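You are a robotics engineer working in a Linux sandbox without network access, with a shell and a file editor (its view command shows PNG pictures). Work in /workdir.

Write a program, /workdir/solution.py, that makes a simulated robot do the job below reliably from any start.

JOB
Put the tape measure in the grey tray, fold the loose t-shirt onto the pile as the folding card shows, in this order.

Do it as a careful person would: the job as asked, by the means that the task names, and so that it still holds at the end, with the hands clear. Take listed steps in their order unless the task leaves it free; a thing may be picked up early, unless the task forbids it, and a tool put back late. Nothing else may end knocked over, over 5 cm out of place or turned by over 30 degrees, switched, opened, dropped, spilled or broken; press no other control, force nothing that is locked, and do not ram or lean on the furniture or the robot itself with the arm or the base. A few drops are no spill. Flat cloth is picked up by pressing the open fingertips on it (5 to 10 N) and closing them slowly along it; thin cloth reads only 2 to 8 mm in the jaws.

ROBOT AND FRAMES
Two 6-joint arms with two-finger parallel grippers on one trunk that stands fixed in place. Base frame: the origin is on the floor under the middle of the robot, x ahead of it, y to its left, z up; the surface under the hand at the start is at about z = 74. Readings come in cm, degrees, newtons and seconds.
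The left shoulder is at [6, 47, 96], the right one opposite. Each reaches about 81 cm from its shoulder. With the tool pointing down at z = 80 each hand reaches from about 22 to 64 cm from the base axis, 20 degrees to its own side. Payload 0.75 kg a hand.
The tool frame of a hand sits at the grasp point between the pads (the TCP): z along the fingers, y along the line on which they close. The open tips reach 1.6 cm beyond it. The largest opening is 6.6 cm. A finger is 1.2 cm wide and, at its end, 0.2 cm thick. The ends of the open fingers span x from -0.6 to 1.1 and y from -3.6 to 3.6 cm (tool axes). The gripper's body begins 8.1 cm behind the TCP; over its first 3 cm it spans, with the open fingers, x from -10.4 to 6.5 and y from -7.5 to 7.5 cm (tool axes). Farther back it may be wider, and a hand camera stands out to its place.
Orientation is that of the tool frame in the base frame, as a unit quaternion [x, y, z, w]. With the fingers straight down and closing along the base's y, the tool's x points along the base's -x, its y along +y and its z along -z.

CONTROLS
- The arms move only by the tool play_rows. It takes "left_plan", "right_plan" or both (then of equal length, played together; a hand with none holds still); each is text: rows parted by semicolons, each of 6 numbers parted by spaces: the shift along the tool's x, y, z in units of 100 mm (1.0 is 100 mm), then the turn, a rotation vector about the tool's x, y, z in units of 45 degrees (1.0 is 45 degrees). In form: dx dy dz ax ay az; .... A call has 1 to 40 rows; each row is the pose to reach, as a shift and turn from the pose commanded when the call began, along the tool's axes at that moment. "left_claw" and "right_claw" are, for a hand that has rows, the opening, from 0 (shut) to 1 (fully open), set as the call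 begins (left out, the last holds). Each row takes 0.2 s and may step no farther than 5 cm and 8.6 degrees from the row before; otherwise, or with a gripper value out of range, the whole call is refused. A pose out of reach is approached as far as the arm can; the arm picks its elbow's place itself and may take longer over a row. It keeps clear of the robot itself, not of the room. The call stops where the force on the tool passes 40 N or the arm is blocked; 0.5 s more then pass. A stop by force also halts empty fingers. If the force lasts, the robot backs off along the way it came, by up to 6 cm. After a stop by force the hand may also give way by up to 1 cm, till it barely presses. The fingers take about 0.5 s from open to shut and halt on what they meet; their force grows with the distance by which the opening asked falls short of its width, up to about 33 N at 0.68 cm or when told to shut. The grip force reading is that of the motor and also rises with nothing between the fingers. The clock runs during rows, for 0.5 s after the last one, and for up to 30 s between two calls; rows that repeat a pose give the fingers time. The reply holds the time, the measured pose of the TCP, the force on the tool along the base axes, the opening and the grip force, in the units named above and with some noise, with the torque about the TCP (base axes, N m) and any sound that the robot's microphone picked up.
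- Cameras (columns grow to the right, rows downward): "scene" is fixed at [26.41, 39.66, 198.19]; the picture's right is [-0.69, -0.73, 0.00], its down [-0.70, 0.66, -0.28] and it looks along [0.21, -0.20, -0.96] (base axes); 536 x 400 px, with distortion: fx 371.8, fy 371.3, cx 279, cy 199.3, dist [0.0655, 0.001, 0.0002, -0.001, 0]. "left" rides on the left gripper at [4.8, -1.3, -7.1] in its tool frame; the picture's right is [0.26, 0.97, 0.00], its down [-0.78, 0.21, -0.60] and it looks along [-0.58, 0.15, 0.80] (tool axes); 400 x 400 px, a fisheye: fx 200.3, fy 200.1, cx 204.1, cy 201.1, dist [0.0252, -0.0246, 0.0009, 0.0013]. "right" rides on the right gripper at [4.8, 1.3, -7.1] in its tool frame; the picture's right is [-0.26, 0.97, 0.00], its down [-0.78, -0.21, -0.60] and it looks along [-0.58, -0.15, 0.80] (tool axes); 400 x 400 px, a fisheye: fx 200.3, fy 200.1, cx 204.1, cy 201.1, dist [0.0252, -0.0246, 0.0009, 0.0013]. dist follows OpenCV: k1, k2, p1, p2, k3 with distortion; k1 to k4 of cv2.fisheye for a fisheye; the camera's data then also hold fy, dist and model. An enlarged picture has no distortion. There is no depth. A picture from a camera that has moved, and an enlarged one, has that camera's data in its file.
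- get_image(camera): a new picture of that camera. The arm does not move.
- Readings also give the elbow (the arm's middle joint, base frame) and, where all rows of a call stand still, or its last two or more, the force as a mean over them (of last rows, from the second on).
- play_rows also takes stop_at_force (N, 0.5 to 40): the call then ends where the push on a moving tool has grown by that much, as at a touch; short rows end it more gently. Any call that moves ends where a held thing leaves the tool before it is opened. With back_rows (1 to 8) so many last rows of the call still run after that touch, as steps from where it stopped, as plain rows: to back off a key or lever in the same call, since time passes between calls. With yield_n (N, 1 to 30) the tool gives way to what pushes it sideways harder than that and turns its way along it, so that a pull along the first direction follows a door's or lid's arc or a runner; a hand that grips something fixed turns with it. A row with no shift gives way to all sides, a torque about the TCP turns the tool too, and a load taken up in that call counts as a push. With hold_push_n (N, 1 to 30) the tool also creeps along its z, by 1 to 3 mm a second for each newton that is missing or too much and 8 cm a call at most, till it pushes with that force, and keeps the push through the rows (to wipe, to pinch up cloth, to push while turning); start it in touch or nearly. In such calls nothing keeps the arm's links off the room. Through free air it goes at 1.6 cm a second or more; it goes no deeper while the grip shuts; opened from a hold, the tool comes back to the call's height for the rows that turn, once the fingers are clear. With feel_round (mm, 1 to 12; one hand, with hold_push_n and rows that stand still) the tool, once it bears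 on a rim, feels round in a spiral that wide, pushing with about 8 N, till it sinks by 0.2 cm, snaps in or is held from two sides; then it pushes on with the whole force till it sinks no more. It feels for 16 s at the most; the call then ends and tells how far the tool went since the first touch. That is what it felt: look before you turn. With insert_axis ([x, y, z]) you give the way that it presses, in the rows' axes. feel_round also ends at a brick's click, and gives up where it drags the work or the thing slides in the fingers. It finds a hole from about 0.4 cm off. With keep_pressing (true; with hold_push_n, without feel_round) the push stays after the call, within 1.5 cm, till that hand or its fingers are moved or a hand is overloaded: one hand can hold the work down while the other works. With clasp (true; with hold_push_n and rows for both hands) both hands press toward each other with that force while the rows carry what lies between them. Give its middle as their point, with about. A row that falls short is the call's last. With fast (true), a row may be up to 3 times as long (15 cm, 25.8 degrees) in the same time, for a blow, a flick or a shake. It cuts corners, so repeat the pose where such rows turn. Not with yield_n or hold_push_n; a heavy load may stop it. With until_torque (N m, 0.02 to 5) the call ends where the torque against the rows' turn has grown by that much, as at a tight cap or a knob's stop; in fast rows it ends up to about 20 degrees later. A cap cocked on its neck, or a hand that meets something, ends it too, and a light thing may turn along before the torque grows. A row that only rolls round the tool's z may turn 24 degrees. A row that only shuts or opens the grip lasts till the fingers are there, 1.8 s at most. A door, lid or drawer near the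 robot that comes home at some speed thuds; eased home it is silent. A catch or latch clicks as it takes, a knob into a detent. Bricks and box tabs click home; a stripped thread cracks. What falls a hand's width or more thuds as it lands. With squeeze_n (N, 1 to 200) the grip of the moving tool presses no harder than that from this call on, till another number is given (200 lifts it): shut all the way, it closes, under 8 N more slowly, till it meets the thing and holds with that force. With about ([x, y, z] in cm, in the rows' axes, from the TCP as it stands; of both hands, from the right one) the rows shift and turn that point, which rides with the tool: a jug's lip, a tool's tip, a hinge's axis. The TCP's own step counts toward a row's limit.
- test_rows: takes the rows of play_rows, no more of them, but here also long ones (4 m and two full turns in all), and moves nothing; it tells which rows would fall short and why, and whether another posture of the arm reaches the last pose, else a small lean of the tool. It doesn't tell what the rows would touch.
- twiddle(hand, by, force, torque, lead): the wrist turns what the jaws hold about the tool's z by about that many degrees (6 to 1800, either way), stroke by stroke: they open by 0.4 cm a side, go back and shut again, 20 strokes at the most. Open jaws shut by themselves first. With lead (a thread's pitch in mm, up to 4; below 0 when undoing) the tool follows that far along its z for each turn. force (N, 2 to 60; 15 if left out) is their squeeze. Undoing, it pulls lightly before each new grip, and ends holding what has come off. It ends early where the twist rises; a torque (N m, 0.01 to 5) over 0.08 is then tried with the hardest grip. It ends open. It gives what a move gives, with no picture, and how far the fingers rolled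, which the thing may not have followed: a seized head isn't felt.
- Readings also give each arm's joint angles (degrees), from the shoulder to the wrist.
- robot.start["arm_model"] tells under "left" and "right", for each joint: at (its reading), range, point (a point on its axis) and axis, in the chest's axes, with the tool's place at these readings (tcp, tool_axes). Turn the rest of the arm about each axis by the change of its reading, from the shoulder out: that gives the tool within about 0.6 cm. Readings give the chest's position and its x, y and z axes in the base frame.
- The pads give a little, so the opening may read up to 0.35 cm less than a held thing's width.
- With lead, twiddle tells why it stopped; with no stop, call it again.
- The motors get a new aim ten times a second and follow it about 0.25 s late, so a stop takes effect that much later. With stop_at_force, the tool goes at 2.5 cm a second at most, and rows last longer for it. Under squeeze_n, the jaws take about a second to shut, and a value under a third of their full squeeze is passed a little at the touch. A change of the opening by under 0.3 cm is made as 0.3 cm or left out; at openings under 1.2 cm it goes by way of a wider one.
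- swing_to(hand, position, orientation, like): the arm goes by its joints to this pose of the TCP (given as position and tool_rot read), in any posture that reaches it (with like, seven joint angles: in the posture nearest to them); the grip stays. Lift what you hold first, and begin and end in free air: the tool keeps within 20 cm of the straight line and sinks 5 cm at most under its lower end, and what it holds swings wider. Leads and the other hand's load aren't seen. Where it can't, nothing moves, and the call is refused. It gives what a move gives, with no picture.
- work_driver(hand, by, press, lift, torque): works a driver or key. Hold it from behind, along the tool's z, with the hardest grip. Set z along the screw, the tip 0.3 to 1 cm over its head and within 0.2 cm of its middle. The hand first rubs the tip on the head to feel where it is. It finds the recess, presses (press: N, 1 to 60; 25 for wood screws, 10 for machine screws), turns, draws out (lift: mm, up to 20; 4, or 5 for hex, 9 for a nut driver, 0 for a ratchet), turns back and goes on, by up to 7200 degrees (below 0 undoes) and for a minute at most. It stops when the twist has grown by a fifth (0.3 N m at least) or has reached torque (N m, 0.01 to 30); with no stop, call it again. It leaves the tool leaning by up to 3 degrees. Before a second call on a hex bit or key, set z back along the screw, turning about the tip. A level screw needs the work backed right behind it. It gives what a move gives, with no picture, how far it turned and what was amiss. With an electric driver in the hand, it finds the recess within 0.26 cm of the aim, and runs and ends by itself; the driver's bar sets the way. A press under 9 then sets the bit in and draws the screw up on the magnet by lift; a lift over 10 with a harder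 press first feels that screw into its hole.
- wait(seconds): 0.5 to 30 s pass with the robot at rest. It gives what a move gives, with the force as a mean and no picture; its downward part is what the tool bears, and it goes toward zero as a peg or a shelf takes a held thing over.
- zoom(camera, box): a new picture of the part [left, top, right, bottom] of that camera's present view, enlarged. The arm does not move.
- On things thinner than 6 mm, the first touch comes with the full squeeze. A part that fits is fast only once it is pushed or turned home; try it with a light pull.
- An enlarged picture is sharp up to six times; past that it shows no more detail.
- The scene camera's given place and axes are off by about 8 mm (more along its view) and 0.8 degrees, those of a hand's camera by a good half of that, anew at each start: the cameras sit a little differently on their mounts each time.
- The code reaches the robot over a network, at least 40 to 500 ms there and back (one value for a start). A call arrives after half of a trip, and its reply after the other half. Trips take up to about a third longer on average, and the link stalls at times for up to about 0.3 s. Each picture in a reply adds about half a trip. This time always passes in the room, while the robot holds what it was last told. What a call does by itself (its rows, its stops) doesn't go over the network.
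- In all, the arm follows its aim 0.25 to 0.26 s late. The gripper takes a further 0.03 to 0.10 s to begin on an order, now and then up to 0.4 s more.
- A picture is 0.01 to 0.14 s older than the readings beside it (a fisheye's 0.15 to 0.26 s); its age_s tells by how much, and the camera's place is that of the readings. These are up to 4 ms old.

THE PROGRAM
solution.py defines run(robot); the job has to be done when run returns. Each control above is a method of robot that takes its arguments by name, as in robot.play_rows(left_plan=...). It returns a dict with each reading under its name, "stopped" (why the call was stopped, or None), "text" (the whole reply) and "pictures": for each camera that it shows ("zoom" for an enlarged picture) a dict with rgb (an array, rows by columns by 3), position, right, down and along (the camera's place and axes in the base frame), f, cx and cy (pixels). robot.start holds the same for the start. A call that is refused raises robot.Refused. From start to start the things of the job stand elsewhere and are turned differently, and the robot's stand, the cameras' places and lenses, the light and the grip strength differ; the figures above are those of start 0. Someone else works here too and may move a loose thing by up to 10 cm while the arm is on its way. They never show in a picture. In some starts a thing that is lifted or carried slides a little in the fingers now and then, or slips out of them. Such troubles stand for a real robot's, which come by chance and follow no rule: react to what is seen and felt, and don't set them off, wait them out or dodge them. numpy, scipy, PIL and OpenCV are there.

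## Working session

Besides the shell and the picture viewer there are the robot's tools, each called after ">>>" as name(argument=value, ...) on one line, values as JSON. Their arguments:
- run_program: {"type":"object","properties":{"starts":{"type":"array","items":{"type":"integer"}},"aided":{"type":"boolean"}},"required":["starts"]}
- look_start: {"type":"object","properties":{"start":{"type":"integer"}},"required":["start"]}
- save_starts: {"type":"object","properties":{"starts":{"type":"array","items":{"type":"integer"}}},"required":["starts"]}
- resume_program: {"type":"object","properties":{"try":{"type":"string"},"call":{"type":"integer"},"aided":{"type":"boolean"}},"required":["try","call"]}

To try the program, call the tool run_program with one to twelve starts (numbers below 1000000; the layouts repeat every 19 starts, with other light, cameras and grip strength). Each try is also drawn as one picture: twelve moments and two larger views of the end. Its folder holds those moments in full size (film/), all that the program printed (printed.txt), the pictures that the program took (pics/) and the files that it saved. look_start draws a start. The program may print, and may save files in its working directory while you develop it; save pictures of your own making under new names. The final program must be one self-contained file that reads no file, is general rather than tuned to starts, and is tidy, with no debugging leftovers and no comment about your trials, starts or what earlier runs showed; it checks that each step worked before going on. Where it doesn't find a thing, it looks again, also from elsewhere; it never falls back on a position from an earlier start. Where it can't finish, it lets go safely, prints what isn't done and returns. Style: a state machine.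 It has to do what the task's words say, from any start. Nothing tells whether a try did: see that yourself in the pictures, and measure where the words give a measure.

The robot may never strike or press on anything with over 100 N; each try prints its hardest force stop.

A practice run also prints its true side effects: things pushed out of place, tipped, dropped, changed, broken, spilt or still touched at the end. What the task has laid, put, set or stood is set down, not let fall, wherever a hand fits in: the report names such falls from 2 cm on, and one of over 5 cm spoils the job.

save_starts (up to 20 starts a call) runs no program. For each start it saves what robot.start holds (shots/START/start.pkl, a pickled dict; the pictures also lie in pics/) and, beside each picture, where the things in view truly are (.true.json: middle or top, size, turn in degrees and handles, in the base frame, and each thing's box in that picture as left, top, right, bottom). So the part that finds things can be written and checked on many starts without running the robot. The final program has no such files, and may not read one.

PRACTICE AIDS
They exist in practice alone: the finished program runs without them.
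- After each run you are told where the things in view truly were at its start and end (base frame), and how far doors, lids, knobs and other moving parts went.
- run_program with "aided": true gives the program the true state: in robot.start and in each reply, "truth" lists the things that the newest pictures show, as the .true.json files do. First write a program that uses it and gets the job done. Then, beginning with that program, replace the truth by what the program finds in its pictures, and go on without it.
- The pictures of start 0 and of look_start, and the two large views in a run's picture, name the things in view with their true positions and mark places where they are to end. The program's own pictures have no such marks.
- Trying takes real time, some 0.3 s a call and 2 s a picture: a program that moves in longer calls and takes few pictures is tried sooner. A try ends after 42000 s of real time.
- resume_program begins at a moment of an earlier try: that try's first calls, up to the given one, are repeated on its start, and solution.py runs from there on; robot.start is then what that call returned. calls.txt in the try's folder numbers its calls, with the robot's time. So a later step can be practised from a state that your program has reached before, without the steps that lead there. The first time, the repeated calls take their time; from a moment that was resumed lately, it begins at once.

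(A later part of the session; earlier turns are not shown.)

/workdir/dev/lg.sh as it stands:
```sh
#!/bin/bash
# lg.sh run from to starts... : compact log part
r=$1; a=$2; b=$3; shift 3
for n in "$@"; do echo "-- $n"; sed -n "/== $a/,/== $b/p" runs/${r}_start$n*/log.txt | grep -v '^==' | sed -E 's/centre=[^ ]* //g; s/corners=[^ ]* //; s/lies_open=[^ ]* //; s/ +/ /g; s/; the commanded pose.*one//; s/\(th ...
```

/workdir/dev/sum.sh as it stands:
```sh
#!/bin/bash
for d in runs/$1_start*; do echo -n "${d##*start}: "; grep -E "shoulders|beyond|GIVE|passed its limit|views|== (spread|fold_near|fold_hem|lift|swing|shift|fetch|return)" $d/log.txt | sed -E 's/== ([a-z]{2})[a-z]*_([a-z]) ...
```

>>> run_program(starts=[55,56,57,58,59,60,61,62,63,64,65,66], aided=true)

```text
start 55: the program ran to its end; ended at 306 s after 160 calls; force stops 1, the hardest at 40 N; side effects: none; picture: runs/023_start55/film.png
truly, at the start (base frame, cm): tape measure middle [31.1, -20.7, 74.9], turned -89.0 degrees; works tray top [42.4, -27.5, 74.4], turned -63.0 degrees; blue t-shirt middle [49.1, 9.0, 74.2], its own corners (two of the hem, then the upper outer ends) [[24.3, 23.2, 74.2], [27.8, -9.9, 74.2], [63.2, -14.9, 74.3], [57.9, 35.3, 74.3]], the middle of its top edge [69.3, 11.2, 74.2], 100% lying open; grey tray middle [42.4, -27.5, 75.0], turned -63.0 degrees; folded blue t-shirt middle [38.7, 48.6, 77.1], turned -85.0 degrees
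truly, at the end (base frame, cm): tape measure middle [42.7, -27.8, 75.3], turned -32.0 degrees; works tray top [42.4, -27.5, 74.4], turned -63.0 degrees; blue t-shirt middle [37.9, 47.8, 79.3], its own corners (two of the hem, then the upper outer ends) [[46.0, 52.2, 80.1], [48.1, 41.5, 78.9], [45.5, 49.1, 78.7], [44.3, 44.2, 79.5]], the middle of its top edge [48.4, 50.8, 78.9], 28% lying open; folded blue t-shirt middle [38.7, 47.8, 77.1], turned -84.0 degrees; folded blue t-shirt middle [39.0, 48.2, 75.0], turned -85.0 degrees
Done.

start 56: the program ran to its end; ended at 280 s after 134 calls; force stops 0; side effects: none; picture: runs/023_start56/film.png
truly, at the start (base frame, cm): tape measure middle [31.7, -23.6, 74.9], turned -62.0 degrees; works tray top [48.2, -25.2, 74.4], turned -83.0 degrees; blue t-shirt middle [49.1, 9.0, 74.2], its own corners (two of the hem, then the upper outer ends) [[24.3, 23.2, 74.2], [27.8, -9.9, 74.2], [63.2, -14.9, 74.3], [57.9, 35.3, 74.3]], the middle of its top edge [69.3, 11.2, 74.2], 100% lying open; grey tray middle [48.2, -25.2, 75.0], turned -83.0 degrees
truly, at the end (base frame, cm): tape measure middle [48.3, -25.4, 75.3], turned -49.0 degrees; works tray top [48.2, -25.2, 74.4], turned -83.0 degrees; blue t-shirt middle [46.0, 45.8, 79.4], its own corners (two of the hem, then the upper outer ends) [[53.1, 52.8, 78.6], [51.4, 38.0, 79.8], [53.1, 50.5, 78.3], [53.1, 39.7, 80.4]], the middle of its top edge [58.0, 45.5, 78.3], 30% lying open; folded blue t-shirt middle [47.3, 46.7, 77.1], turned -87.0 degrees; folded blue t-shirt middle [47.2, 46.4, 75.0], turned -87.0 degrees
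Done.

start 57: the program ran to its end; ended at 275 s after 149 calls; force stops 0; side effects: none; picture: runs/023_start57/film.png
truly, at the start (base frame, cm): tape measure middle [29.2, -17.6, 74.9], turned -51.0 degrees; works tray top [40.9, -30.4, 74.4], turned -58.0 degrees; blue t-shirt middle [49.1, 9.0, 74.2], its own corners (two of the hem, then the upper outer ends) [[24.3, 23.2, 74.2], [27.8, -9.9, 74.2], [63.2, -14.9, 74.3], [57.9, 35.3, 74.3]], the middle of its top edge [69.3, 11.2, 74.2], 100% lying open; grey tray middle [40.9, -30.4, 75.0], turned -58.0 degrees
truly, at the end (base frame, cm): tape measure middle [41.0, -30.2, 75.3], turned 29.0 degrees; works tray top [40.9, -30.4, 74.4], turned -58.0 degrees; blue t-shirt middle [41.1, 47.1, 79.6], its own corners (two of the hem, then the upper outer ends) [[49.8, 51.2, 78.3], [50.4, 45.3, 79.3], [48.8, 51.2, 78.9], [46.6, 43.0, 80.5]], the middle of its top edge [52.0, 48.4, 78.3], 25% lying open; folded blue t-shirt middle [42.2, 46.3, 77.1], turned -87.0 degrees; folded blue t-shirt middle [42.3, 46.2, 75.0], turned -87.0 degrees; grey tray middle [40.9, -30.4, 75.0], turned -58.0 degrees
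Done.

start 58: the program ran to its end; ended at 293 s after 154 calls; force stops 1, the hardest at 40 N; side effects: none; picture: runs/023_start58/film.png
truly, at the start (base frame, cm): tape measure middle [36.0, -22.0, 74.9], turned -80.0 degrees; works tray top [45.8, -24.9, 74.4], turned -93.0 degrees; blue t-shirt middle [49.1, 9.1, 74.2], its own corners (two of the hem, then the upper outer ends) [[24.3, 23.2, 74.2], [27.8, -9.9, 74.2], [63.2, -14.8, 74.3], [57.9, 35.4, 74.3]], the middle of its top edge [69.3, 11.2, 74.2], 100% lying open; grey tray middle [45.8, -24.9, 75.0], turned -93.0 degrees
truly, at the end (base frame, cm): tape measure middle [45.7, -24.8, 75.3], turned -67.0 degrees; works tray top [45.8, -24.9, 74.4], turned -93.0 degrees; blue t-shirt middle [39.3, 48.1, 79.4], its own corners (two of the hem, then the upper outer ends) [[48.5, 55.1, 78.8], [49.5, 48.3, 78.7], [45.1, 53.4, 78.8], [46.0, 43.1, 80.3]], the middle of its top edge [49.8, 49.0, 78.8], 26% lying open; folded blue t-shirt middle [40.4, 47.4, 77.1], turned -80.0 degrees; folded blue t-shirt middle [40.4, 48.0, 75.0], turned -81.0 degrees
Done.

start 59: the program ran to its end; ended at 275 s after 138 calls; force stops 0; side effects: none; picture: runs/023_start59/film.png
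truly, at the start (base frame, cm): tape measure middle [35.6, -25.0, 74.9], turned -83.0 degrees; works tray top [47.1, -25.8, 74.4], turned -68.0 degrees; blue t-shirt middle [49.1, 9.0, 74.2], its own corners (two of the hem, then the upper outer ends) [[24.3, 23.2, 74.2], [27.8, -9.9, 74.2], [63.2, -14.9, 74.3], [57.9, 35.3, 74.3]], the middle of its top edge [69.3, 11.2, 74.2], 100% lying open; grey tray middle [47.1, -25.8, 75.0], turned -68.0 degrees; folded blue t-shirt middle [39.8, 45.4, 77.1], turned -93.0 degrees
truly, at the end (base frame, cm): tape measure middle [47.2, -25.8, 75.3], turned -57.0 degrees; works tray top [47.1, -25.8, 74.4], turned -68.0 degrees; blue t-shirt middle [38.7, 45.5, 79.6], its own corners (two of the hem, then the upper outer ends) [[47.8, 49.7, 79.2], [45.4, 40.1, 78.6], [45.7, 48.1, 78.3], [43.3, 40.2, 81.0]], the middle of its top edge [50.5, 46.4, 78.3], 27% lying open; grey tray middle [47.1, -25.8, 75.0], turned -68.0 degrees; folded blue t-shirt middle [40.1, 45.0, 77.1], turned -91.0 degrees; folded blue t-shirt middle [40.1, 44.9, 75.0], turned -92.0 degrees
Done.

start 60: the program ran to its end; ended at 270 s after 156 calls; force stops 1, the hardest at 40 N; side effects: none; picture: runs/023_start60/film.png
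truly, at the start (base frame, cm): tape measure middle [30.3, -22.2, 74.9], turned -56.0 degrees; works tray top [49.6, -28.9, 74.4], turned -79.0 degrees; blue t-shirt middle [49.1, 9.0, 74.2], its own corners (two of the hem, then the upper outer ends) [[24.3, 23.2, 74.2], [27.8, -9.9, 74.2], [63.2, -14.9, 74.3], [57.9, 35.3, 74.3]], the middle of its top edge [69.3, 11.2, 74.2], 100% lying open; grey tray middle [49.6, -28.9, 75.0], turned -79.0 degrees
truly, at the end (base frame, cm): tape measure middle [49.9, -29.1, 75.3], turned -26.0 degrees; works tray top [49.6, -28.9, 74.4], turned -79.0 degrees; blue t-shirt middle [41.3, 49.4, 79.7], its own corners (two of the hem, then the upper outer ends) [[50.1, 57.7, 78.7], [46.0, 42.8, 78.9], [45.0, 49.6, 78.3], [48.0, 49.6, 78.2]], the middle of its top edge [53.9, 46.2, 78.3], 30% lying open; folded blue t-shirt middle [44.8, 48.7, 77.1], turned -95.0 degrees; folded blue t-shirt middle [44.8, 47.9, 75.0], turned -95.0 degrees
Done.

start 61: the program ran to its end; ended at 281 s after 153 calls; force stops 0; side effects: none; picture: runs/023_start61/film.png
truly, at the start (base frame, cm): tape measure middle [36.2, -20.1, 74.9], turned -60.0 degrees; works tray top [47.7, -25.5, 74.4], turned -70.0 degrees; blue t-shirt middle [49.1, 9.0, 74.2], its own corners (two of the hem, then the upper outer ends) [[24.3, 23.2, 74.2], [27.8, -9.9, 74.2], [63.2, -14.9, 74.3], [57.9, 35.3, 74.3]], the middle of its top edge [69.3, 11.2, 74.2], 100% lying open; grey tray middle [47.7, -25.5, 75.0], turned -70.0 degrees
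truly, at the end (base frame, cm): tape measure middle [47.5, -25.8, 75.3], turned -14.0 degrees; works tray top [47.7, -25.5, 74.4], turned -70.0 degrees; blue t-shirt middle [38.7, 47.9, 79.7], its own corners (two of the hem, then the upper outer ends) [[49.9, 55.5, 78.7], [47.7, 42.2, 79.4], [42.5, 50.3, 78.9], [47.7, 46.7, 78.7]], the middle of its top edge [49.4, 47.9, 78.3], 27% lying open; folded blue t-shirt middle [40.4, 49.0, 77.1], turned -76.0 degrees; folded blue t-shirt middle [40.3, 49.4, 75.0], turned -77.0 degrees
Done.

start 62: the program ran to its end; ended at 222 s after 134 calls; force stops 0; side effects: none; picture: runs/023_start62/film.png
truly, at the start (base frame, cm): tape measure middle [37.9, -13.0, 74.9], turned -79.0 degrees; works tray top [48.1, -25.9, 74.4], turned -102.0 degrees; blue t-shirt middle [49.1, 9.1, 74.2], its own corners (two of the hem, then the upper outer ends) [[24.3, 23.2, 74.2], [27.8, -9.9, 74.2], [63.2, -14.8, 74.3], [57.9, 35.4, 74.3]], the middle of its top edge [69.3, 11.2, 74.2], 100% lying open; grey tray middle [48.1, -25.9, 75.0], turned -102.0 degrees
truly, at the end (base frame, cm): tape measure middle [48.6, -26.0, 75.3], turned -40.0 degrees; works tray top [48.1, -25.9, 74.4], turned -102.0 degrees; blue t-shirt middle [40.6, 49.8, 79.6], its own corners (two of the hem, then the upper outer ends) [[48.7, 57.1, 79.2], [50.6, 46.9, 80.4], [45.1, 52.6, 78.7], [47.9, 47.0, 81.3]], the middle of its top edge [51.1, 53.2, 78.5], 27% lying open; folded blue t-shirt middle [42.8, 49.7, 77.1], turned -75.0 degrees; folded blue t-shirt middle [42.7, 50.1, 75.0], turned -75.0 degrees; grey tray middle [48.1, -25.9, 75.0], turned -102.0 degrees
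Done.

start 63: the program ran to its end; ended at 307 s after 162 calls; force stops 1, the hardest at 40 N; side effects: none; picture: runs/023_start63/film.png
truly, at the start (base frame, cm): tape measure middle [33.6, -13.8, 74.9], turned -31.0 degrees; works tray top [41.9, -29.5, 74.4], turned -100.0 degrees; blue t-shirt middle [49.1, 9.0, 74.2], its own corners (two of the hem, then the upper outer ends) [[24.3, 23.2, 74.2], [27.8, -9.9, 74.2], [63.2, -14.9, 74.3], [57.9, 35.3, 74.3]], the middle of its top edge [69.3, 11.2, 74.2], 100% lying open; grey tray middle [41.9, -29.5, 75.0], turned -100.0 degrees
truly, at the end (base frame, cm): tape measure middle [41.6, -30.0, 75.3], turned 23.0 degrees; works tray top [41.9, -29.5, 74.4], turned -100.0 degrees; blue t-shirt middle [46.5, 48.6, 79.6], its own corners (two of the hem, then the upper outer ends) [[54.3, 56.1, 78.6], [56.8, 45.3, 79.1], [49.5, 55.2, 80.1], [54.5, 47.3, 80.3]], the middle of its top edge [56.6, 52.3, 78.3], 28% lying open; folded blue t-shirt middle [47.8, 48.8, 77.1], turned -68.0 degrees; folded blue t-shirt middle [47.5, 48.5, 75.0], turned -68.0 degrees
Done.

start 64: the program ran to its end; ended at 293 s after 153 calls; force stops 0; side effects: none; picture: runs/023_start64/film.png
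truly, at the start (base frame, cm): tape measure middle [34.0, -14.2, 74.9], turned -69.0 degrees; works tray top [36.0, -26.8, 74.4], turned -112.0 degrees; blue t-shirt middle [49.1, 9.0, 74.2], its own corners (two of the hem, then the upper outer ends) [[24.3, 23.2, 74.2], [27.8, -9.9, 74.2], [63.2, -14.9, 74.3], [57.9, 35.3, 74.3]], the middle of its top edge [69.3, 11.2, 74.2], 100% lying open; grey tray middle [36.0, -26.8, 75.0], turned -112.0 degrees
truly, at the end (base frame, cm): tape measure middle [36.4, -26.9, 75.3], turned -10.0 degrees; works tray top [36.0, -26.8, 74.4], turned -112.0 degrees; blue t-shirt middle [39.7, 45.5, 79.7], its own corners (two of the hem, then the upper outer ends) [[50.3, 49.0, 78.7], [47.8, 36.7, 79.3], [45.1, 48.1, 78.8], [45.9, 40.1, 80.2]], the middle of its top edge [50.6, 42.7, 78.3], 27% lying open; folded blue t-shirt middle [41.8, 45.1, 77.1], turned -98.0 degrees; folded blue t-shirt middle [41.9, 44.1, 75.0], turned -98.0 degrees
Done.

start 65: the program ran to its end; ended at 236 s after 147 calls; force stops 0; side effects: none; picture: runs/023_start65/film.png
truly, at the start (base frame, cm): tape measure middle [37.8, -13.8, 74.9], turned -42.0 degrees; works tray top [38.1, -28.0, 74.4], turned -111.0 degrees; blue t-shirt middle [49.1, 9.0, 74.2], its own corners (two of the hem, then the upper outer ends) [[24.3, 23.2, 74.2], [27.8, -9.9, 74.2], [63.2, -14.9, 74.3], [57.9, 35.3, 74.3]], the middle of its top edge [69.3, 11.2, 74.2], 100% lying open; grey tray middle [38.1, -28.0, 75.0], turned -111.0 degrees; folded blue t-shirt middle [40.0, 47.1, 77.1], turned -92.0 degrees
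truly, at the end (base frame, cm): tape measure middle [38.2, -28.2, 75.3], turned 25.0 degrees; works tray top [38.1, -28.0, 74.4], turned -111.0 degrees; blue t-shirt middle [38.5, 46.9, 79.8], its own corners (two of the hem, then the upper outer ends) [[48.2, 51.1, 79.2], [45.4, 41.4, 78.8], [41.0, 46.7, 78.7], [47.5, 46.5, 78.9]], the middle of its top edge [50.2, 45.1, 78.3], 27% lying open; folded blue t-shirt middle [40.3, 46.5, 77.1], turned -91.0 degrees; folded blue t-shirt middle [40.4, 46.1, 75.0], turned -91.0 degrees; grey tray middle [38.1, -28.0, 75.0], turned -111.0 degrees
Done.

start 66: the program ran to its end; ended at 271 s after 158 calls; force stops 0; side effects: none; picture: runs/023_start66/film.png
truly, at the start (base frame, cm): tape measure middle [38.1, -13.7, 74.9], turned -45.0 degrees; works tray top [36.2, -27.4, 74.4], turned -67.0 degrees; blue t-shirt middle [49.1, 9.0, 74.2], its own corners (two of the hem, then the upper outer ends) [[24.3, 23.2, 74.2], [27.8, -9.9, 74.2], [63.2, -14.9, 74.3], [57.9, 35.3, 74.3]], the middle of its top edge [69.3, 11.2, 74.2], 100% lying open; grey tray middle [36.2, -27.4, 75.0], turned -67.0 degrees; folded blue t-shirt middle [41.4, 46.1, 77.1], turned -89.0 degrees
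truly, at the end (base frame, cm): tape measure middle [36.0, -27.6, 75.3], turned -106.0 degrees; works tray top [36.2, -27.4, 74.4], turned -67.0 degrees; blue t-shirt middle [40.2, 45.6, 79.7], its own corners (two of the hem, then the upper outer ends) [[51.0, 51.6, 78.9], [45.2, 36.3, 79.1], [43.8, 47.4, 78.6], [45.5, 42.6, 78.5]], the middle of its top edge [53.0, 44.4, 78.3], 29% lying open; folded blue t-shirt middle [42.7, 45.8, 77.1], turned -89.0 degrees; folded blue t-shirt middle [42.9, 45.3, 75.0], turned -88.0 degrees
Not done: the t-shirt does not lie neatly folded on the pile
```

```bash
cd /workdir; python3 dev/hems.py 023; dev/sum.sh 023; grep -h -E "own|above" runs/023_start*/log.txt | head -0; for d in runs/023_start*; do echo "${d##*start} $(grep -E '  own' $d/log.txt)"; done
```

```text
55 w13.1 sw ( 1.2 -2.6) ( 2.0 -0.0) sh ( 6.9  1.4) ( 6.3 -3.9) | ( 6.9   4.1  2.2) ( 8.1  -5.1  1.0) | ( 7.6   3.6  1.9) ( 8.7  -7.1  1.0) lays 3
56 w13.1 sw ( 1.4 -2.3) ( 2.8  1.3) sh ( 6.4  1.3) ( 4.9 -1.8) | ( 6.1   5.8  0.5) ( 3.9  -8.9  1.5) | ( 6.1   5.7  0.4) ( 4.0  -9.1  1.1) lays 1
57 w13.  sw ( 0.7 -0.0) ( 2.9  2.9) sh (11.3  2.6) ( 9.5 -2.1) | ( 7.9   4.6  0.1) ( 8.1  -1.3  1.2) | ( 7.9   4.7  0.1) ( 8.2  -1.3  1.1) lays 1
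58 w12.4 sw ( 0.7 -2.0) ( 2.9  2.3) sh (10.3 -0.1) ( 9.0  3.9) | ( 9.1   3.4  1.2) ( 8.8  -1.4  1.0) | ( 9.3   5.9  0.6) ( 9.1  -0.9  0.6) lays 2
59 w12.8 sw (-0.3 -0.4) ( 2.2  1.6) sh ( 6.7  1.7) ( 3.3 -3.1) | ( 7.4   4.6  1.1) ( 5.3  -4.8  0.4) | ( 7.6   4.9  1.0) ( 5.4  -4.8  0.4) lays 1
60 w13.9 sw ( 0.8 -1.1) ( 2.0  0.1) sh ( 8.0  1.7) ( 6.1 -2.3) | ( 4.7   8.6  0.1) ( 1.1  -6.3  0.6) | ( 4.8   9.2  0.5) ( 1.9  -5.8  0.7) lays 2
61 w13.6 sw ( 1.2 -2.1) ( 1.3 -0.6) sh (10.5  3.7) (10.4 -4.7) | ( 9.5   6.5  0.1) ( 6.6  -4.8  2.6) | (10.8   3.9  0.5) ( 5.5  -8.5  1.1) lays 2
62 w14.2 sw ( 0.6 -0.1) ( 2.4  0.5) sh (10.4  3.4) ( 9.7 -4.7) | ( 7.6   5.6  1.4) ( 6.9  -4.7  2.4) | ( 7.7   5.5  1.0) ( 6.7  -4.9  2.3) lays 1
63 w12.8 sw ( 1.1 -1.9) ( 2.8  1.5) sh ( 9.0  2.4) ( 9.0 -5.8) | ( 8.6   4.2  0.4) ( 6.8  -6.7  1.1) | ( 8.7   4.3  0.4) ( 6.9  -6.7  1.0) lays 1
64 w13.2 sw ( 0.9 -2.8) ( 0.9 -0.5) sh (10.6  1.0) ( 9.1 -2.7) | ( 7.1   6.7  0.7) ( 7.6  -3.3  1.2) | ( 7.9   5.1  0.5) ( 7.1  -7.7  1.0) lays 2
65 w13.8 sw ( 0.5 -1.6) ( 1.9 -0.6) sh ( 7.6  0.6) ( 6.6 -2.1) | ( 7.4   8.5  0.4) ( 7.1  -2.6  2.0) | ( 7.8   4.7  1.0) ( 5.3  -5.0  0.6) lays 2
66 w14.7 sw ( 0.1 -0.8) ( 0.7 -0.8) sh ( 5.8 -0.5) ( 7.8 -4.4) | ( 6.5   9.6  0.3) ( 6.5  -5.0  0.5) | ( 8.3   5.6  0.8) ( 2.6  -8.9  0.4) lays 2
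55: spf STOP#44r fon sws foh shp fep fep lip sh [11.3 8.9 11.3 9.2] sh [ 9.8 11.2 9.8 11.2] sh [11.3 10.8 11.3 10.8] beyond [1.3 1.8] rep rep 
56: spf fon sws foh shp fep fep lip sh [ 9.8 10.5 9.9 10.5] beyond [1.1 1.6] rep rep 
57: spf fon sws foh shp fep fep lip sh [10. 8.6 10. 9.3] beyond [1.3 1.1] rep rep 
58: spf STOP#44r fon sws foh shp fep fep lip sh [ 7.9 10.4 9.4 10.4] sh [10. 9.6 10.2 9.6] beyond [1.2 0.7] rep rep 
59: spf fon sws foh shp fep fep lip sh [10.2 8.7 10.2 9.3] beyond [1.5 1.2] rep rep 
60: spf fon STOP#59r sws foh shp fep fep lip sh [10.8 8.9 10.8 9.3] sh [10.2 10.3 10.2 10.6] beyond [2.5 1.2] rep rep 
61: spf fon sws foh shp fep fep lip sh [11. 9. 11. 9.5] sh [ 9.7 10.6 9.8 10.7] beyond [2. 1.5] rep rep 
62: spf fon sws foh shp fep fep lip sh [9.7 8.9 9.7 9.4] beyond [1.7 0.9] rep rep 
63: spf fon sws foh STOP#84r foh shp fep fep lip sh [10.2 9.4 10.2 9.5] beyond [1.3 0.5] rep rep 
64: spf fon sws foh shp fep fep lip sh [11. 7. 11. 9.4] sh [9.4 9.9 9.4 9.9] beyond [1.5 1.2] rep rep 
65: spf fon sws foh shp fep fep lip sh [11. 8.1 11.1 9.3] sh [ 9.6 9.7 9.6 10. ] beyond [1.5 0.9] rep rep rep 
66: spf fon sws foh shp fep fep lip sh [11.2 7.6 12.3 9.4] sh [ 9.5 10. 9.8 10.4] beyond [1.7 2.2] beyond [1.5 2.2] rep rep 
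55   own [38.5 -0.8  0.8 37.8  3.6  1.9]
56   own [38.5 -1.1  1.3 36.7  1.5  1.5]
57   own [43.7 -2.3  2.  41.2  3.1  0.6]
58   own [39.9  1.1  5.6 39.2 -3.4  3.7]
59   own [40.1 -0.7  1.8 37.3  3.7  1.2]
60   own [41.5 -1.9  0.5 39.9  2.7  1.2]
61   own [41.9 -3.3  0.8 41.4  4.7  2.7]
62   own [42.7 -2.7  2.6 41.4  4.6  1.8]
63   own [41.2 -2.2  0.8 40.9  6.   1.3]
64   own [38.9  2.7  4.6 41.1  2.9  2.2]
65   own [39.5  0.4  1.2 39.   2.   0.8]
66   own [38.4  1.5  0.5 40.5  2.2  2.8]
```

```bash
cd /workdir; python3 dev/final.py 023; cat dev/final.py
```

```text
"""final.py run [name] [starts] -> /tmp/m.png: overhead views of the stack in the true pile's frame, with its outline and 1.5 cm round it"""
import sys,glob,pickle,os
exec(''.join(open(f'/workdir/src/{f}.py').read() for f in('a_base','b_arms','c_vision')))
run=sys.argv[1]; name=sys.argv[2] if len(sys.argv)>2 else 'stacked'; k=int(os.environ.get('K',13)); cols=int(os.environ.get('C',4)); ims=[]
dirs=[d for r in run.split(',') for d in sorted(glob.glob(f'runs/{r}_*'),key=lambda d:int(d.split('start')[1].split('_')[0])) if len(sys.argv)<4 or d.split('start')[1].split('_')[0] in sys.argv[3:]]
for d in dirs:
    try: D=pickle.load(open(f'{d}/v99_{name}.pkl','rb'))
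    except FileNotFoundError: continue
    T=D['truth'] or []; P=sorted([t for t in T if t['name']=='folded blue t-shirt'],key=lambda t:-t['centre'][2]); S=[t for t in T if t['name']=='blue t-shirt']
    if P: F=Frame(P[0]['centre'],P[0]['yaw']+90); src='true'
    else: F=Frame(*D['pile']); F=Frame(F.point(1.2,0),F.heading); src='seen'
    s,t=np.meshgrid(np.arange(16,-16,-1/k),np.arange(16,-16,-1/k),indexing='ij')
    pts=F.origin+np.dstack([s,t])@F.axes+UP*5.3
    im=cv2.remap(D['pic']['rgb'],project(D['pic'],pts).astype(np.float32),None,cv2.INTER_CUBIC)[:,:,::-1].copy()
    for m,c in((0,(0,0,255)),(1.5,(0,200,255))):
        cv2.rectangle(im,(int((16-9.45-m)*k),int((16-11.45-m)*k)),(int((16+9.45+m)*k),int((16+11.45+m)*k)),c,1)
    txt=f"{d[5:8]} {d.split('start')[1][:6]} {src}"
    if S: txt+=f" top {S[0]['top_z']} neck {F.local(S[0]['neck']).round(1)}"
    cv2.putText(im,txt,(3,12),0,.42,(0,0,0)); ims.append(im)
while len(ims)%cols: ims.append(np.zeros_like(ims[0]))
cv2.imwrite('/tmp/m.png',np.vstack([np.hstack(ims[i:i+cols]) for i in range(0,len(ims),cols)]))
```

View /tmp/m.png

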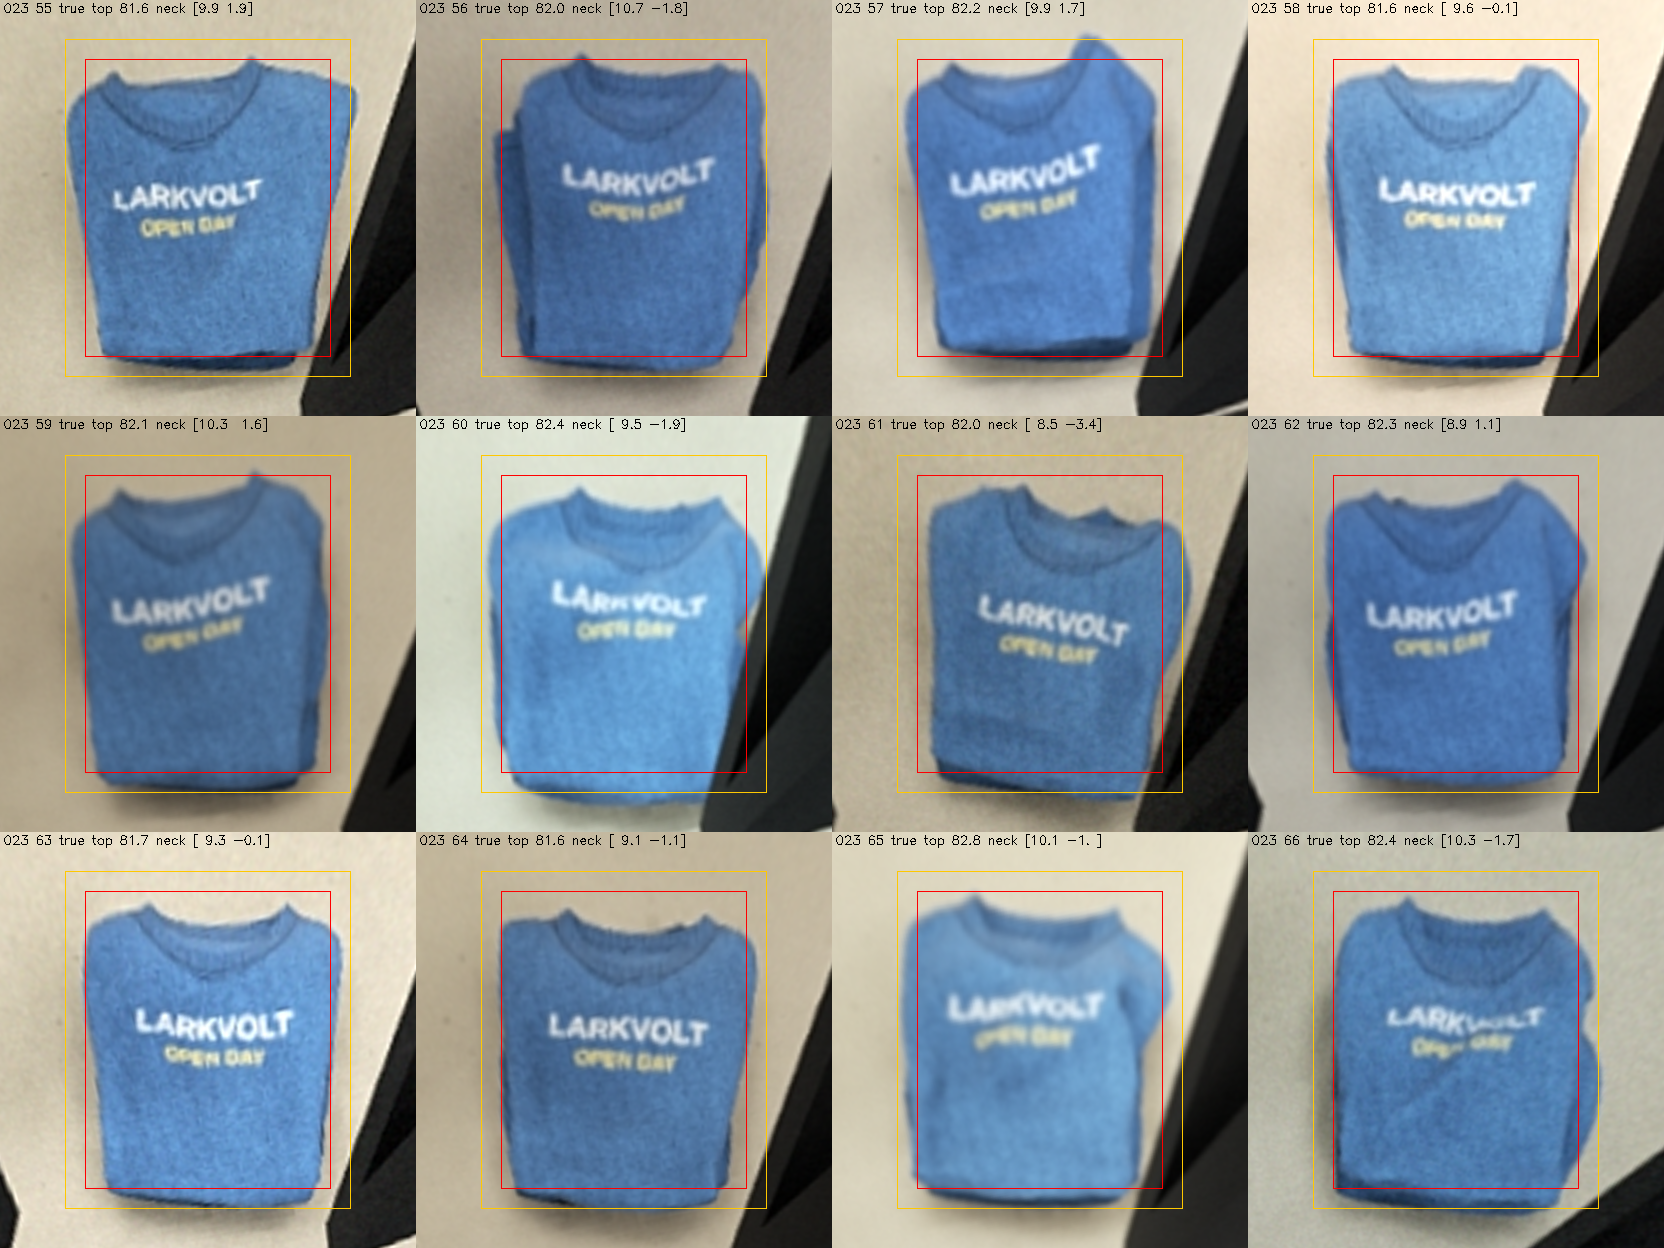

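```bash
cd /workdir; K=10 C=6 python3 dev/final.py 021,022; for r in 022 023; do for d in runs/${r}_start*; do echo "${d##*start} $(grep -E '  seen' $d/log.txt | sed -E 's/.*seen \[[^]]*\] [^ ]* (\[[^]]*\]).*/\1/' | tr '\n' ' ')"; done; done
```

```text
43 [7.1 8.3] [13.4 15.3 41.9] [13.6 15.4 41.9] [20.5 17. ] [20.8 17.1] [20.9 17.1] 
44 [7.2 8.4] [13.3 17.1 41.3] [13.5 16.9 41.4] [20.3 17.7] [20.7 17.4] [20.7 17.4] 
45 [6.7 9. ] [14.1 15.7 42.1] [13.8 15.7 41.3] [20.6 16.3] [20.8 16.2] [20.9 16.2] 
46 [6.9 8.8] [14.1 15.8 42.4] [14.3 16.4 41.6] [19.3 18.3] [18.9 18.7] [18.8 18.7] 
47 [5.8 8.9] [13.9 16.5 42.4] [13.9 16.8 41.7] [20.3 17.1] [20.4 17.3] [20.4 17.2] 
48 [6.2 8.3] [12.9 17.2 42. ] [13.  17.7 41.5] [20.3 18.8] [20.3 19. ] [20.4 19. ] 
49 [6.3 8.8] [13.8 15.3 41.2] [13.7 15.2 41.7] 
50 [5.5 9.6] [13.4 18.4 41.6] [13.1 18.3 41.5] [20.2 17.3] [20.2 17.3] [20.2 17.3] 
51 [7.5 9. ] [13.4 16.7 42.1] [13.4 16.1 42.2] [20.5 17.1] [20.  17.5] [19.9 17.6] 
52 [6.1 8.2] [14.4 15.8 42.7] [14.  16.2 42.7] [20.5 17.6] [20.2 17.8] [20.2 17.8] 
53 [7.1 8.9] [13.1 16.1 42.3] [13.3 16.2 42.2] [20.4 16.8] [20.8 16.6] [20.8 16.6] 
54 [6.3 8.8] [13.  17.1 41.2] [13.  16.7 41.7] [20.3 17.5] [20.3 17.4] [20.4 17.3] 
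55 [5.7 8.7] [13.3 18.4 41.5] [13.1 18.2 41. ] [20.8 17.7] [20.7 17.7] [20.7 17.7] 
56 [ 6.4 10.1] [13.5 17.5 42.2] [13.1 16.8 42.2] [20.5 17.2] [20.5 17.1] [20.5 17.1] 
57 [7.1 8.5] [12.9 16.8 41.6] [13.  16.6 41.1] [20.6 16. ] [20.8 15.9] [20.8 15.9] 
58 [6.8 8.8] [12.6 17.8 41.4] [12.4 17.8 41. ] [20.3 17. ] [20.6 16.9] [20.6 16.9] 
59 [7.1 8.3] [13.1 17.3 42.1] [12.8 17.6 41.6] [20.8 18.6] [21.3 18.6] [21.4 18.7] 
60 [6.7 8.8] [13.9 17.4 42. ] [13.9 17.3 41.6] [20.7 16.9] [21.4 16.8] [21.8 16.8] 
61 [6.2 8.6] [14.  17.5 41.5] [13.6 17.5 41.2] [20.4 17.4] [20.5 17.5] [20.5 17.5] 
62 [7.  8.6] [14.1 17.8 41.9] [14.2 17.8 41.5] [20.4 18.1] [20.9 18.1] [20.9 18. ] 
63 [ 6.3 10.3] [13.2 19.  41.8] [12.8 18.3 41.5] [12.8 18.3 41.5] [20.8 17.6] [21.1 17.4] [21.1 17.4] 
64 [ 5.8 10.2] [13.1 18.  42. ] [13.2 18.  41.8] [20.8 17.2] [21. 17.] [21.  16.9] 
65 [6.4 8.3] [13.8 17.8 42.2] [13.8 17.5 41.4] [20.5 17. ] [20.6 17. ] [20.6 17. ] 
66 [6.7 9.3] [14.5 17.4 42. ] [14.7 17.4 41.4] [20.4 17.9] [20.9 18. ] [20.9 18. ] 
```

View /tmp/m.png

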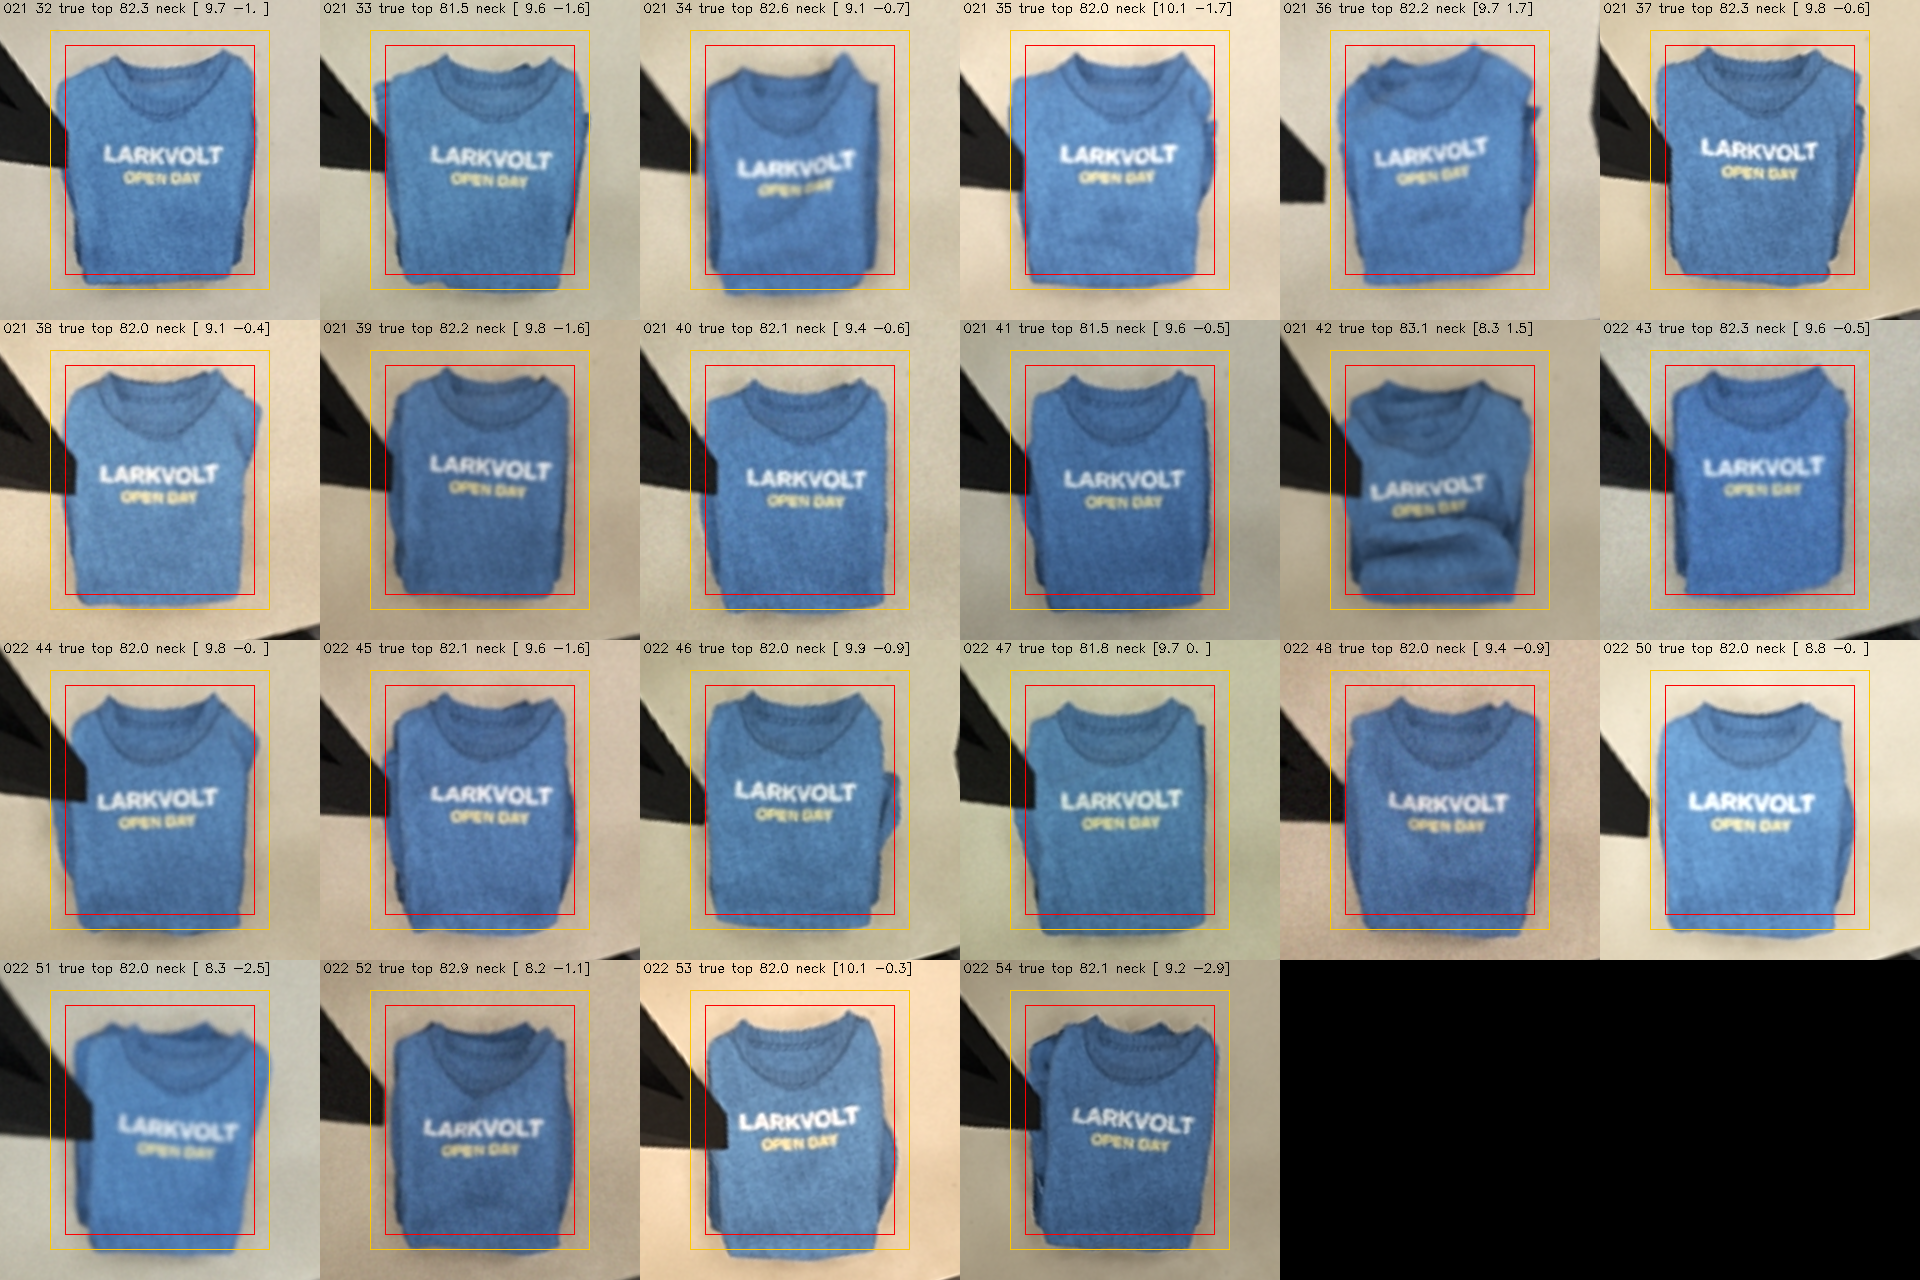

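```bash
cd /workdir; cat dev/regress.py; python3 dev/regress.py 023 | tail -20; for d in runs/023_start*; do echo "${d##*start} $(grep -E 'above' $d/log.txt | cut -c1-90 | tr '\n' ';')"; done
```

```text
import pickle,glob,numpy as np,cv2,sys,re
new={}; exec(''.join(open(f'/workdir/src/{f}.py').read() for f in ('a_base','b_arms','c_vision')),new)
old={}; exec(''.join(open(f'/workdir/dev/src_021/{f}.py').read() for f in ('a_base','b_arms','c_vision')),old)
np.set_printoptions(precision=1,suppress=True,linewidth=200)
for run in sys.argv[1:]:
 for D in sorted(glob.glob(f'/workdir/runs/{run}_start*')):
  Ss=sorted(glob.glob(D+'/s*_inspect_shirt.pkl')); Vs=[v for v in sorted(glob.glob(D+'/v*.pkl')) if re.search('(spread_face_down|fold_near_side|swing_strip|fold_hem|shift_packet).pkl',v)][1:]
  if len(Ss)!=len(Vs): print(D,'mismatch',len(Ss),len(Vs)); continue
  line=[]
  for sf,vf in zip(Ss,Vs):
    S=pickle.load(open(sf,'rb'))['job']; d=pickle.load(open(vf,'rb')); r=[]
    for m in (old,new):
        o,h,shape,sz,lv,_=S['expected']['C']; g=m['Cloth'](m['Frame'](o,h),m[shape],sz,lv); pile=m['Frame'](*S['pile']['F'])
        c=g.found_in(d['pic'],[pile.polygon(m['rectangle'](24.9,20.4))])
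        r.append(None if c is None else np.r_[c.origin[:2],c.heading/3,c.sizes])
    line.append('NONE' if r[1] is None else 'oldNone' if r[0] is None else f'{abs(r[0]-r[1]).max():.1f}')
  print(D[-11:],*line)
023_start55 0.0 0.0 0.0 0.0 0.0
023_start56 0.0 0.0 0.0 0.0 0.0
023_start57 0.0 0.0 0.0 0.0 0.0
023_start58 0.0 0.0 0.0 0.0 0.0
023_start59 0.0 0.0 0.0 0.0 0.0
023_start60 0.0 0.0 0.0 0.0 0.0
023_start61 0.0 0.0 0.0 0.0 0.0
023_start62 0.0 0.0 0.0 0.0 0.0
023_start63 0.0 0.0 0.0 0.0 0.0 0.0
023_start64 0.0 0.0 0.0 0.0 0.0
023_start65 0.0 0.0 0.0 0.0 0.0
023_start66 0.0 0.0 0.0 0.0 0.0
55   above pile left [38.1 48.6] 5.2;  above pile left [42.4 17.5] -16.3;  above pile left [42.6 16.9] -8.8;  above pile left [38.5 47.7] 13.4;
56 
57   above one_side_in left None;  above strip left [ 56.6 -14.8] 95.7 [11.8 17.  41.8];  above strip left [63.8 -0.9] 177.2 [12.7 16.8 41.6];  above packet left [32.5  0.4] 178.1 [20.7 16.4];  above packet right [33.2 -6.7] 179.0 [20.6 15.9];
58   above pile left [39.6 47.5] 9.3;  above pile left [42.5 17.6] -14.9;  above pile left [42.6 17.9] -14.1;  above pile left [40.2 47.7] 10.1;
59 
60   above one_side_in left None;  above strip left [ 56.7 -15.4] 94.4 [12.6 17.5 41.9];  above strip left [64.3 -0.7] 178.2 [13.8 17.  41.2];  above packet left [31.  -0.4] 174.6 [21.  17.8];  above packet right [33.  -6.9] 178.5 [21.1 16.7];
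61   above pile left [39.4 48.9] 14.2;  above pile left [42.6 17.1] -15.4;  above pile left [42.1 16.3] -19.1;  above pile left [39.8 47.6] 12.0;
62 
63   above one_side_in left None;  above strip left [ 56.8 -16.2] 93.5 [12.7 18.3 41.9];  above strip left [63.9 -1.4] 177.8 [12.7 18.2 41.6];  above strip left [64.1 -1.3] 177.8 [12.7 18.1 41.7];  above packet left [32.  -0.7] 176.7 [20.6 18.2];  above packet right [32.8 -6.9] 178.1 [20.6 17.4];
64   above pile left [39.7 46.5] -7.5;  above pile left [42.2 16.8] -15.2;  above pile left [41.8 16.5] -18.6;  above pile left [40.4 45.6] -11.5;
65 
66   above one_side_in left [ 58.3 -15.2] 93.3 [7.  9.4];  above strip left [ 57.7 -16.3] 95.8 [13.6 17.4 42.8];  above strip left [63.8 -1.1] 177.2 [14.6 17.  41.5];  above packet left [31.2 -0.7] 177.7 [20.7 18.7];  above packet right [32.8 -7. ] 178.6 [20.8 17.8];
```

```bash
cd /workdir; W=170 dev/lg.sh 023 fold_hem finish 61 | head -60; W=170 dev/lg.sh 023 fold_hem shift_packet 63
```

```text
-- 61
 #76 scooped | l [61.6 3.5 76. ] F[-6 4 3] w0.37 | r [61.4 -4. 75.1] F[-7 -5 4] w0.34
 #79 folded | l [25.7 4.7 78.3] F[-2 3 4] w0.34 | r [25.8 -5.4 78.3] F[-2 -3 3] w0.34
 own [41.9 -3.3 0.8 41.4 4.7 2.7]
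 seen [32.4 -0.7 74. ] 180.2 [20.4 17.4] | top_z=78.1 neck=[22.9,0.4,74.2]
 #89 slid | l [26.4 22.7 96.2] F[ 2 -2 -2] w1.74 | r [37.4 -5.5 74.9] F[ 3 10 8] w6.6
 seen [33.1 -6.8 74. ] 179.0 [20.5 17.5] | top_z=77.7 neck=[23.6,-5.4,74.2]
 pile [38.2 48.7 74. ] 12.2 | yaw=-76.0 yaw=-79.0 | 
 above pile left [39.4 48.9] 14.2
 #102 slid | l [43.1 17.2 77.9] F[-4 7 12] w6.57 | r [ 49.1 -62.6 95.4] F[ 5 -1 0] w6.6
 pile [42.5 17.3 74. ] -16.3 | | 
 above pile left [42.6 17.1] -15.4
 seen [33.1 -6.8 74. ] 179.0 [20.5 17.5] | top_z=77.7 neck=[23.6,-5.4,74.2]
 #114 pressed | l [43. -2.5 75.5] F[ 1 0 12] w4.9 | r [ 42.5 -12.4 75. ] F[-5 -6 12] w4.9
 #115 closed | l [42.9 -2.8 75.6] F[-6 4 10] w0.74 | r [ 42.6 -12.1 75. ] F[-3 -2 12] w0.74
 #115 pinched -10.2 5.0 | l [42.9 -2.8 75.6] F[-6 4 10] w0.74 | r [ 42.6 -12.1 75. ] F[-3 -2 12] w0.74
 #118 over | l [ 57.9 17.8 101.7] F[-15 0 1] w0.68 | r [ 55.2 8.4 101.8] F[-9 -6 -2] w0.65
 #120 laid | l [36.1 24.6 80.4] F[ 2 -2 3] w0.71 | r [33.6 14.8 80.5] F[1 0 2] w0.65
 shoulders [11. 9. 11. 9.5]
 #124 over | l [ 57.8 16.7 101.4] F[-14 2 3] w0.65 | r [ 54.5 7.4 100.9] F[ 3 3 -4] w0.62
 #126 laid | l [36.2 24.4 80.4] F[0 0 3] w0.68 | r [33.3 15. 80.7] F[1 3 2] w0.62
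 shoulders [ 9.7 10.6 9.8 10.7]
 beyond [2. 1.5]
 pile [42.3 17.4 74. ] -18.0 | | top_z=82.0 neck=[51.1,11.9,78.4]
 above pile left [42.1 16.3] -19.1
 #143 pushed | l [44.2 39.2 74.6] F[ 5 -4 -4] w6.57 | r [ 48.7 -62.5 94.1] F[ 2 -2 -1] w3.04
 pile [38.3 48.1 74. ] 11.4 | yaw=-76.0 yaw=-77.0 | top_z=82.0 neck=[49.4,47.9,78.3]
 above pile left [39.8 47.6] 12.0
-- 63
 ! #84 play_rows stopped in row 3 (right hand): the force on the tool passed its limit at 40 N ; the commanded pose is now the me l [61.8 5. 75.7] F[ 9 -6 -2] w2.92 r [61
 #84 scooped | l [61.8 5. 75.7] F[ 9 -6 -2] w2.92 | r [61.4 -8.2 75.5] F[11 5 0] w2.88
 seen [64.2 -1.3 74. ] 177.5 [12.8 18.3 41.5] | top_z=76.8 neck=[22.0,1.1,74.2]
 above strip left [64.1 -1.3] 177.8 [12.7 18.1 41.7]
 #98 scooped | l [61.9 2.2 75.8] F[-4 2 3] w0.44 | r [61.7 -4.4 75.6] F[4 1 2] w0.44
 #101 folded | l [25.9 5.1 78.3] F[-2 -1 4] w0.4 | r [25.4 -4.2 78.2] F[-2 0 4] w0.4
 own [41.2 -2.2 0.8 40.9 6. 1.3]
 seen [32.3 0. 74. ] 178.6 [20.8 17.6] | top_z=78.2 neck=[22.0,1.1,74.2]
 above packet left [32. -0.7] 176.7 [20.6 18.2]
```

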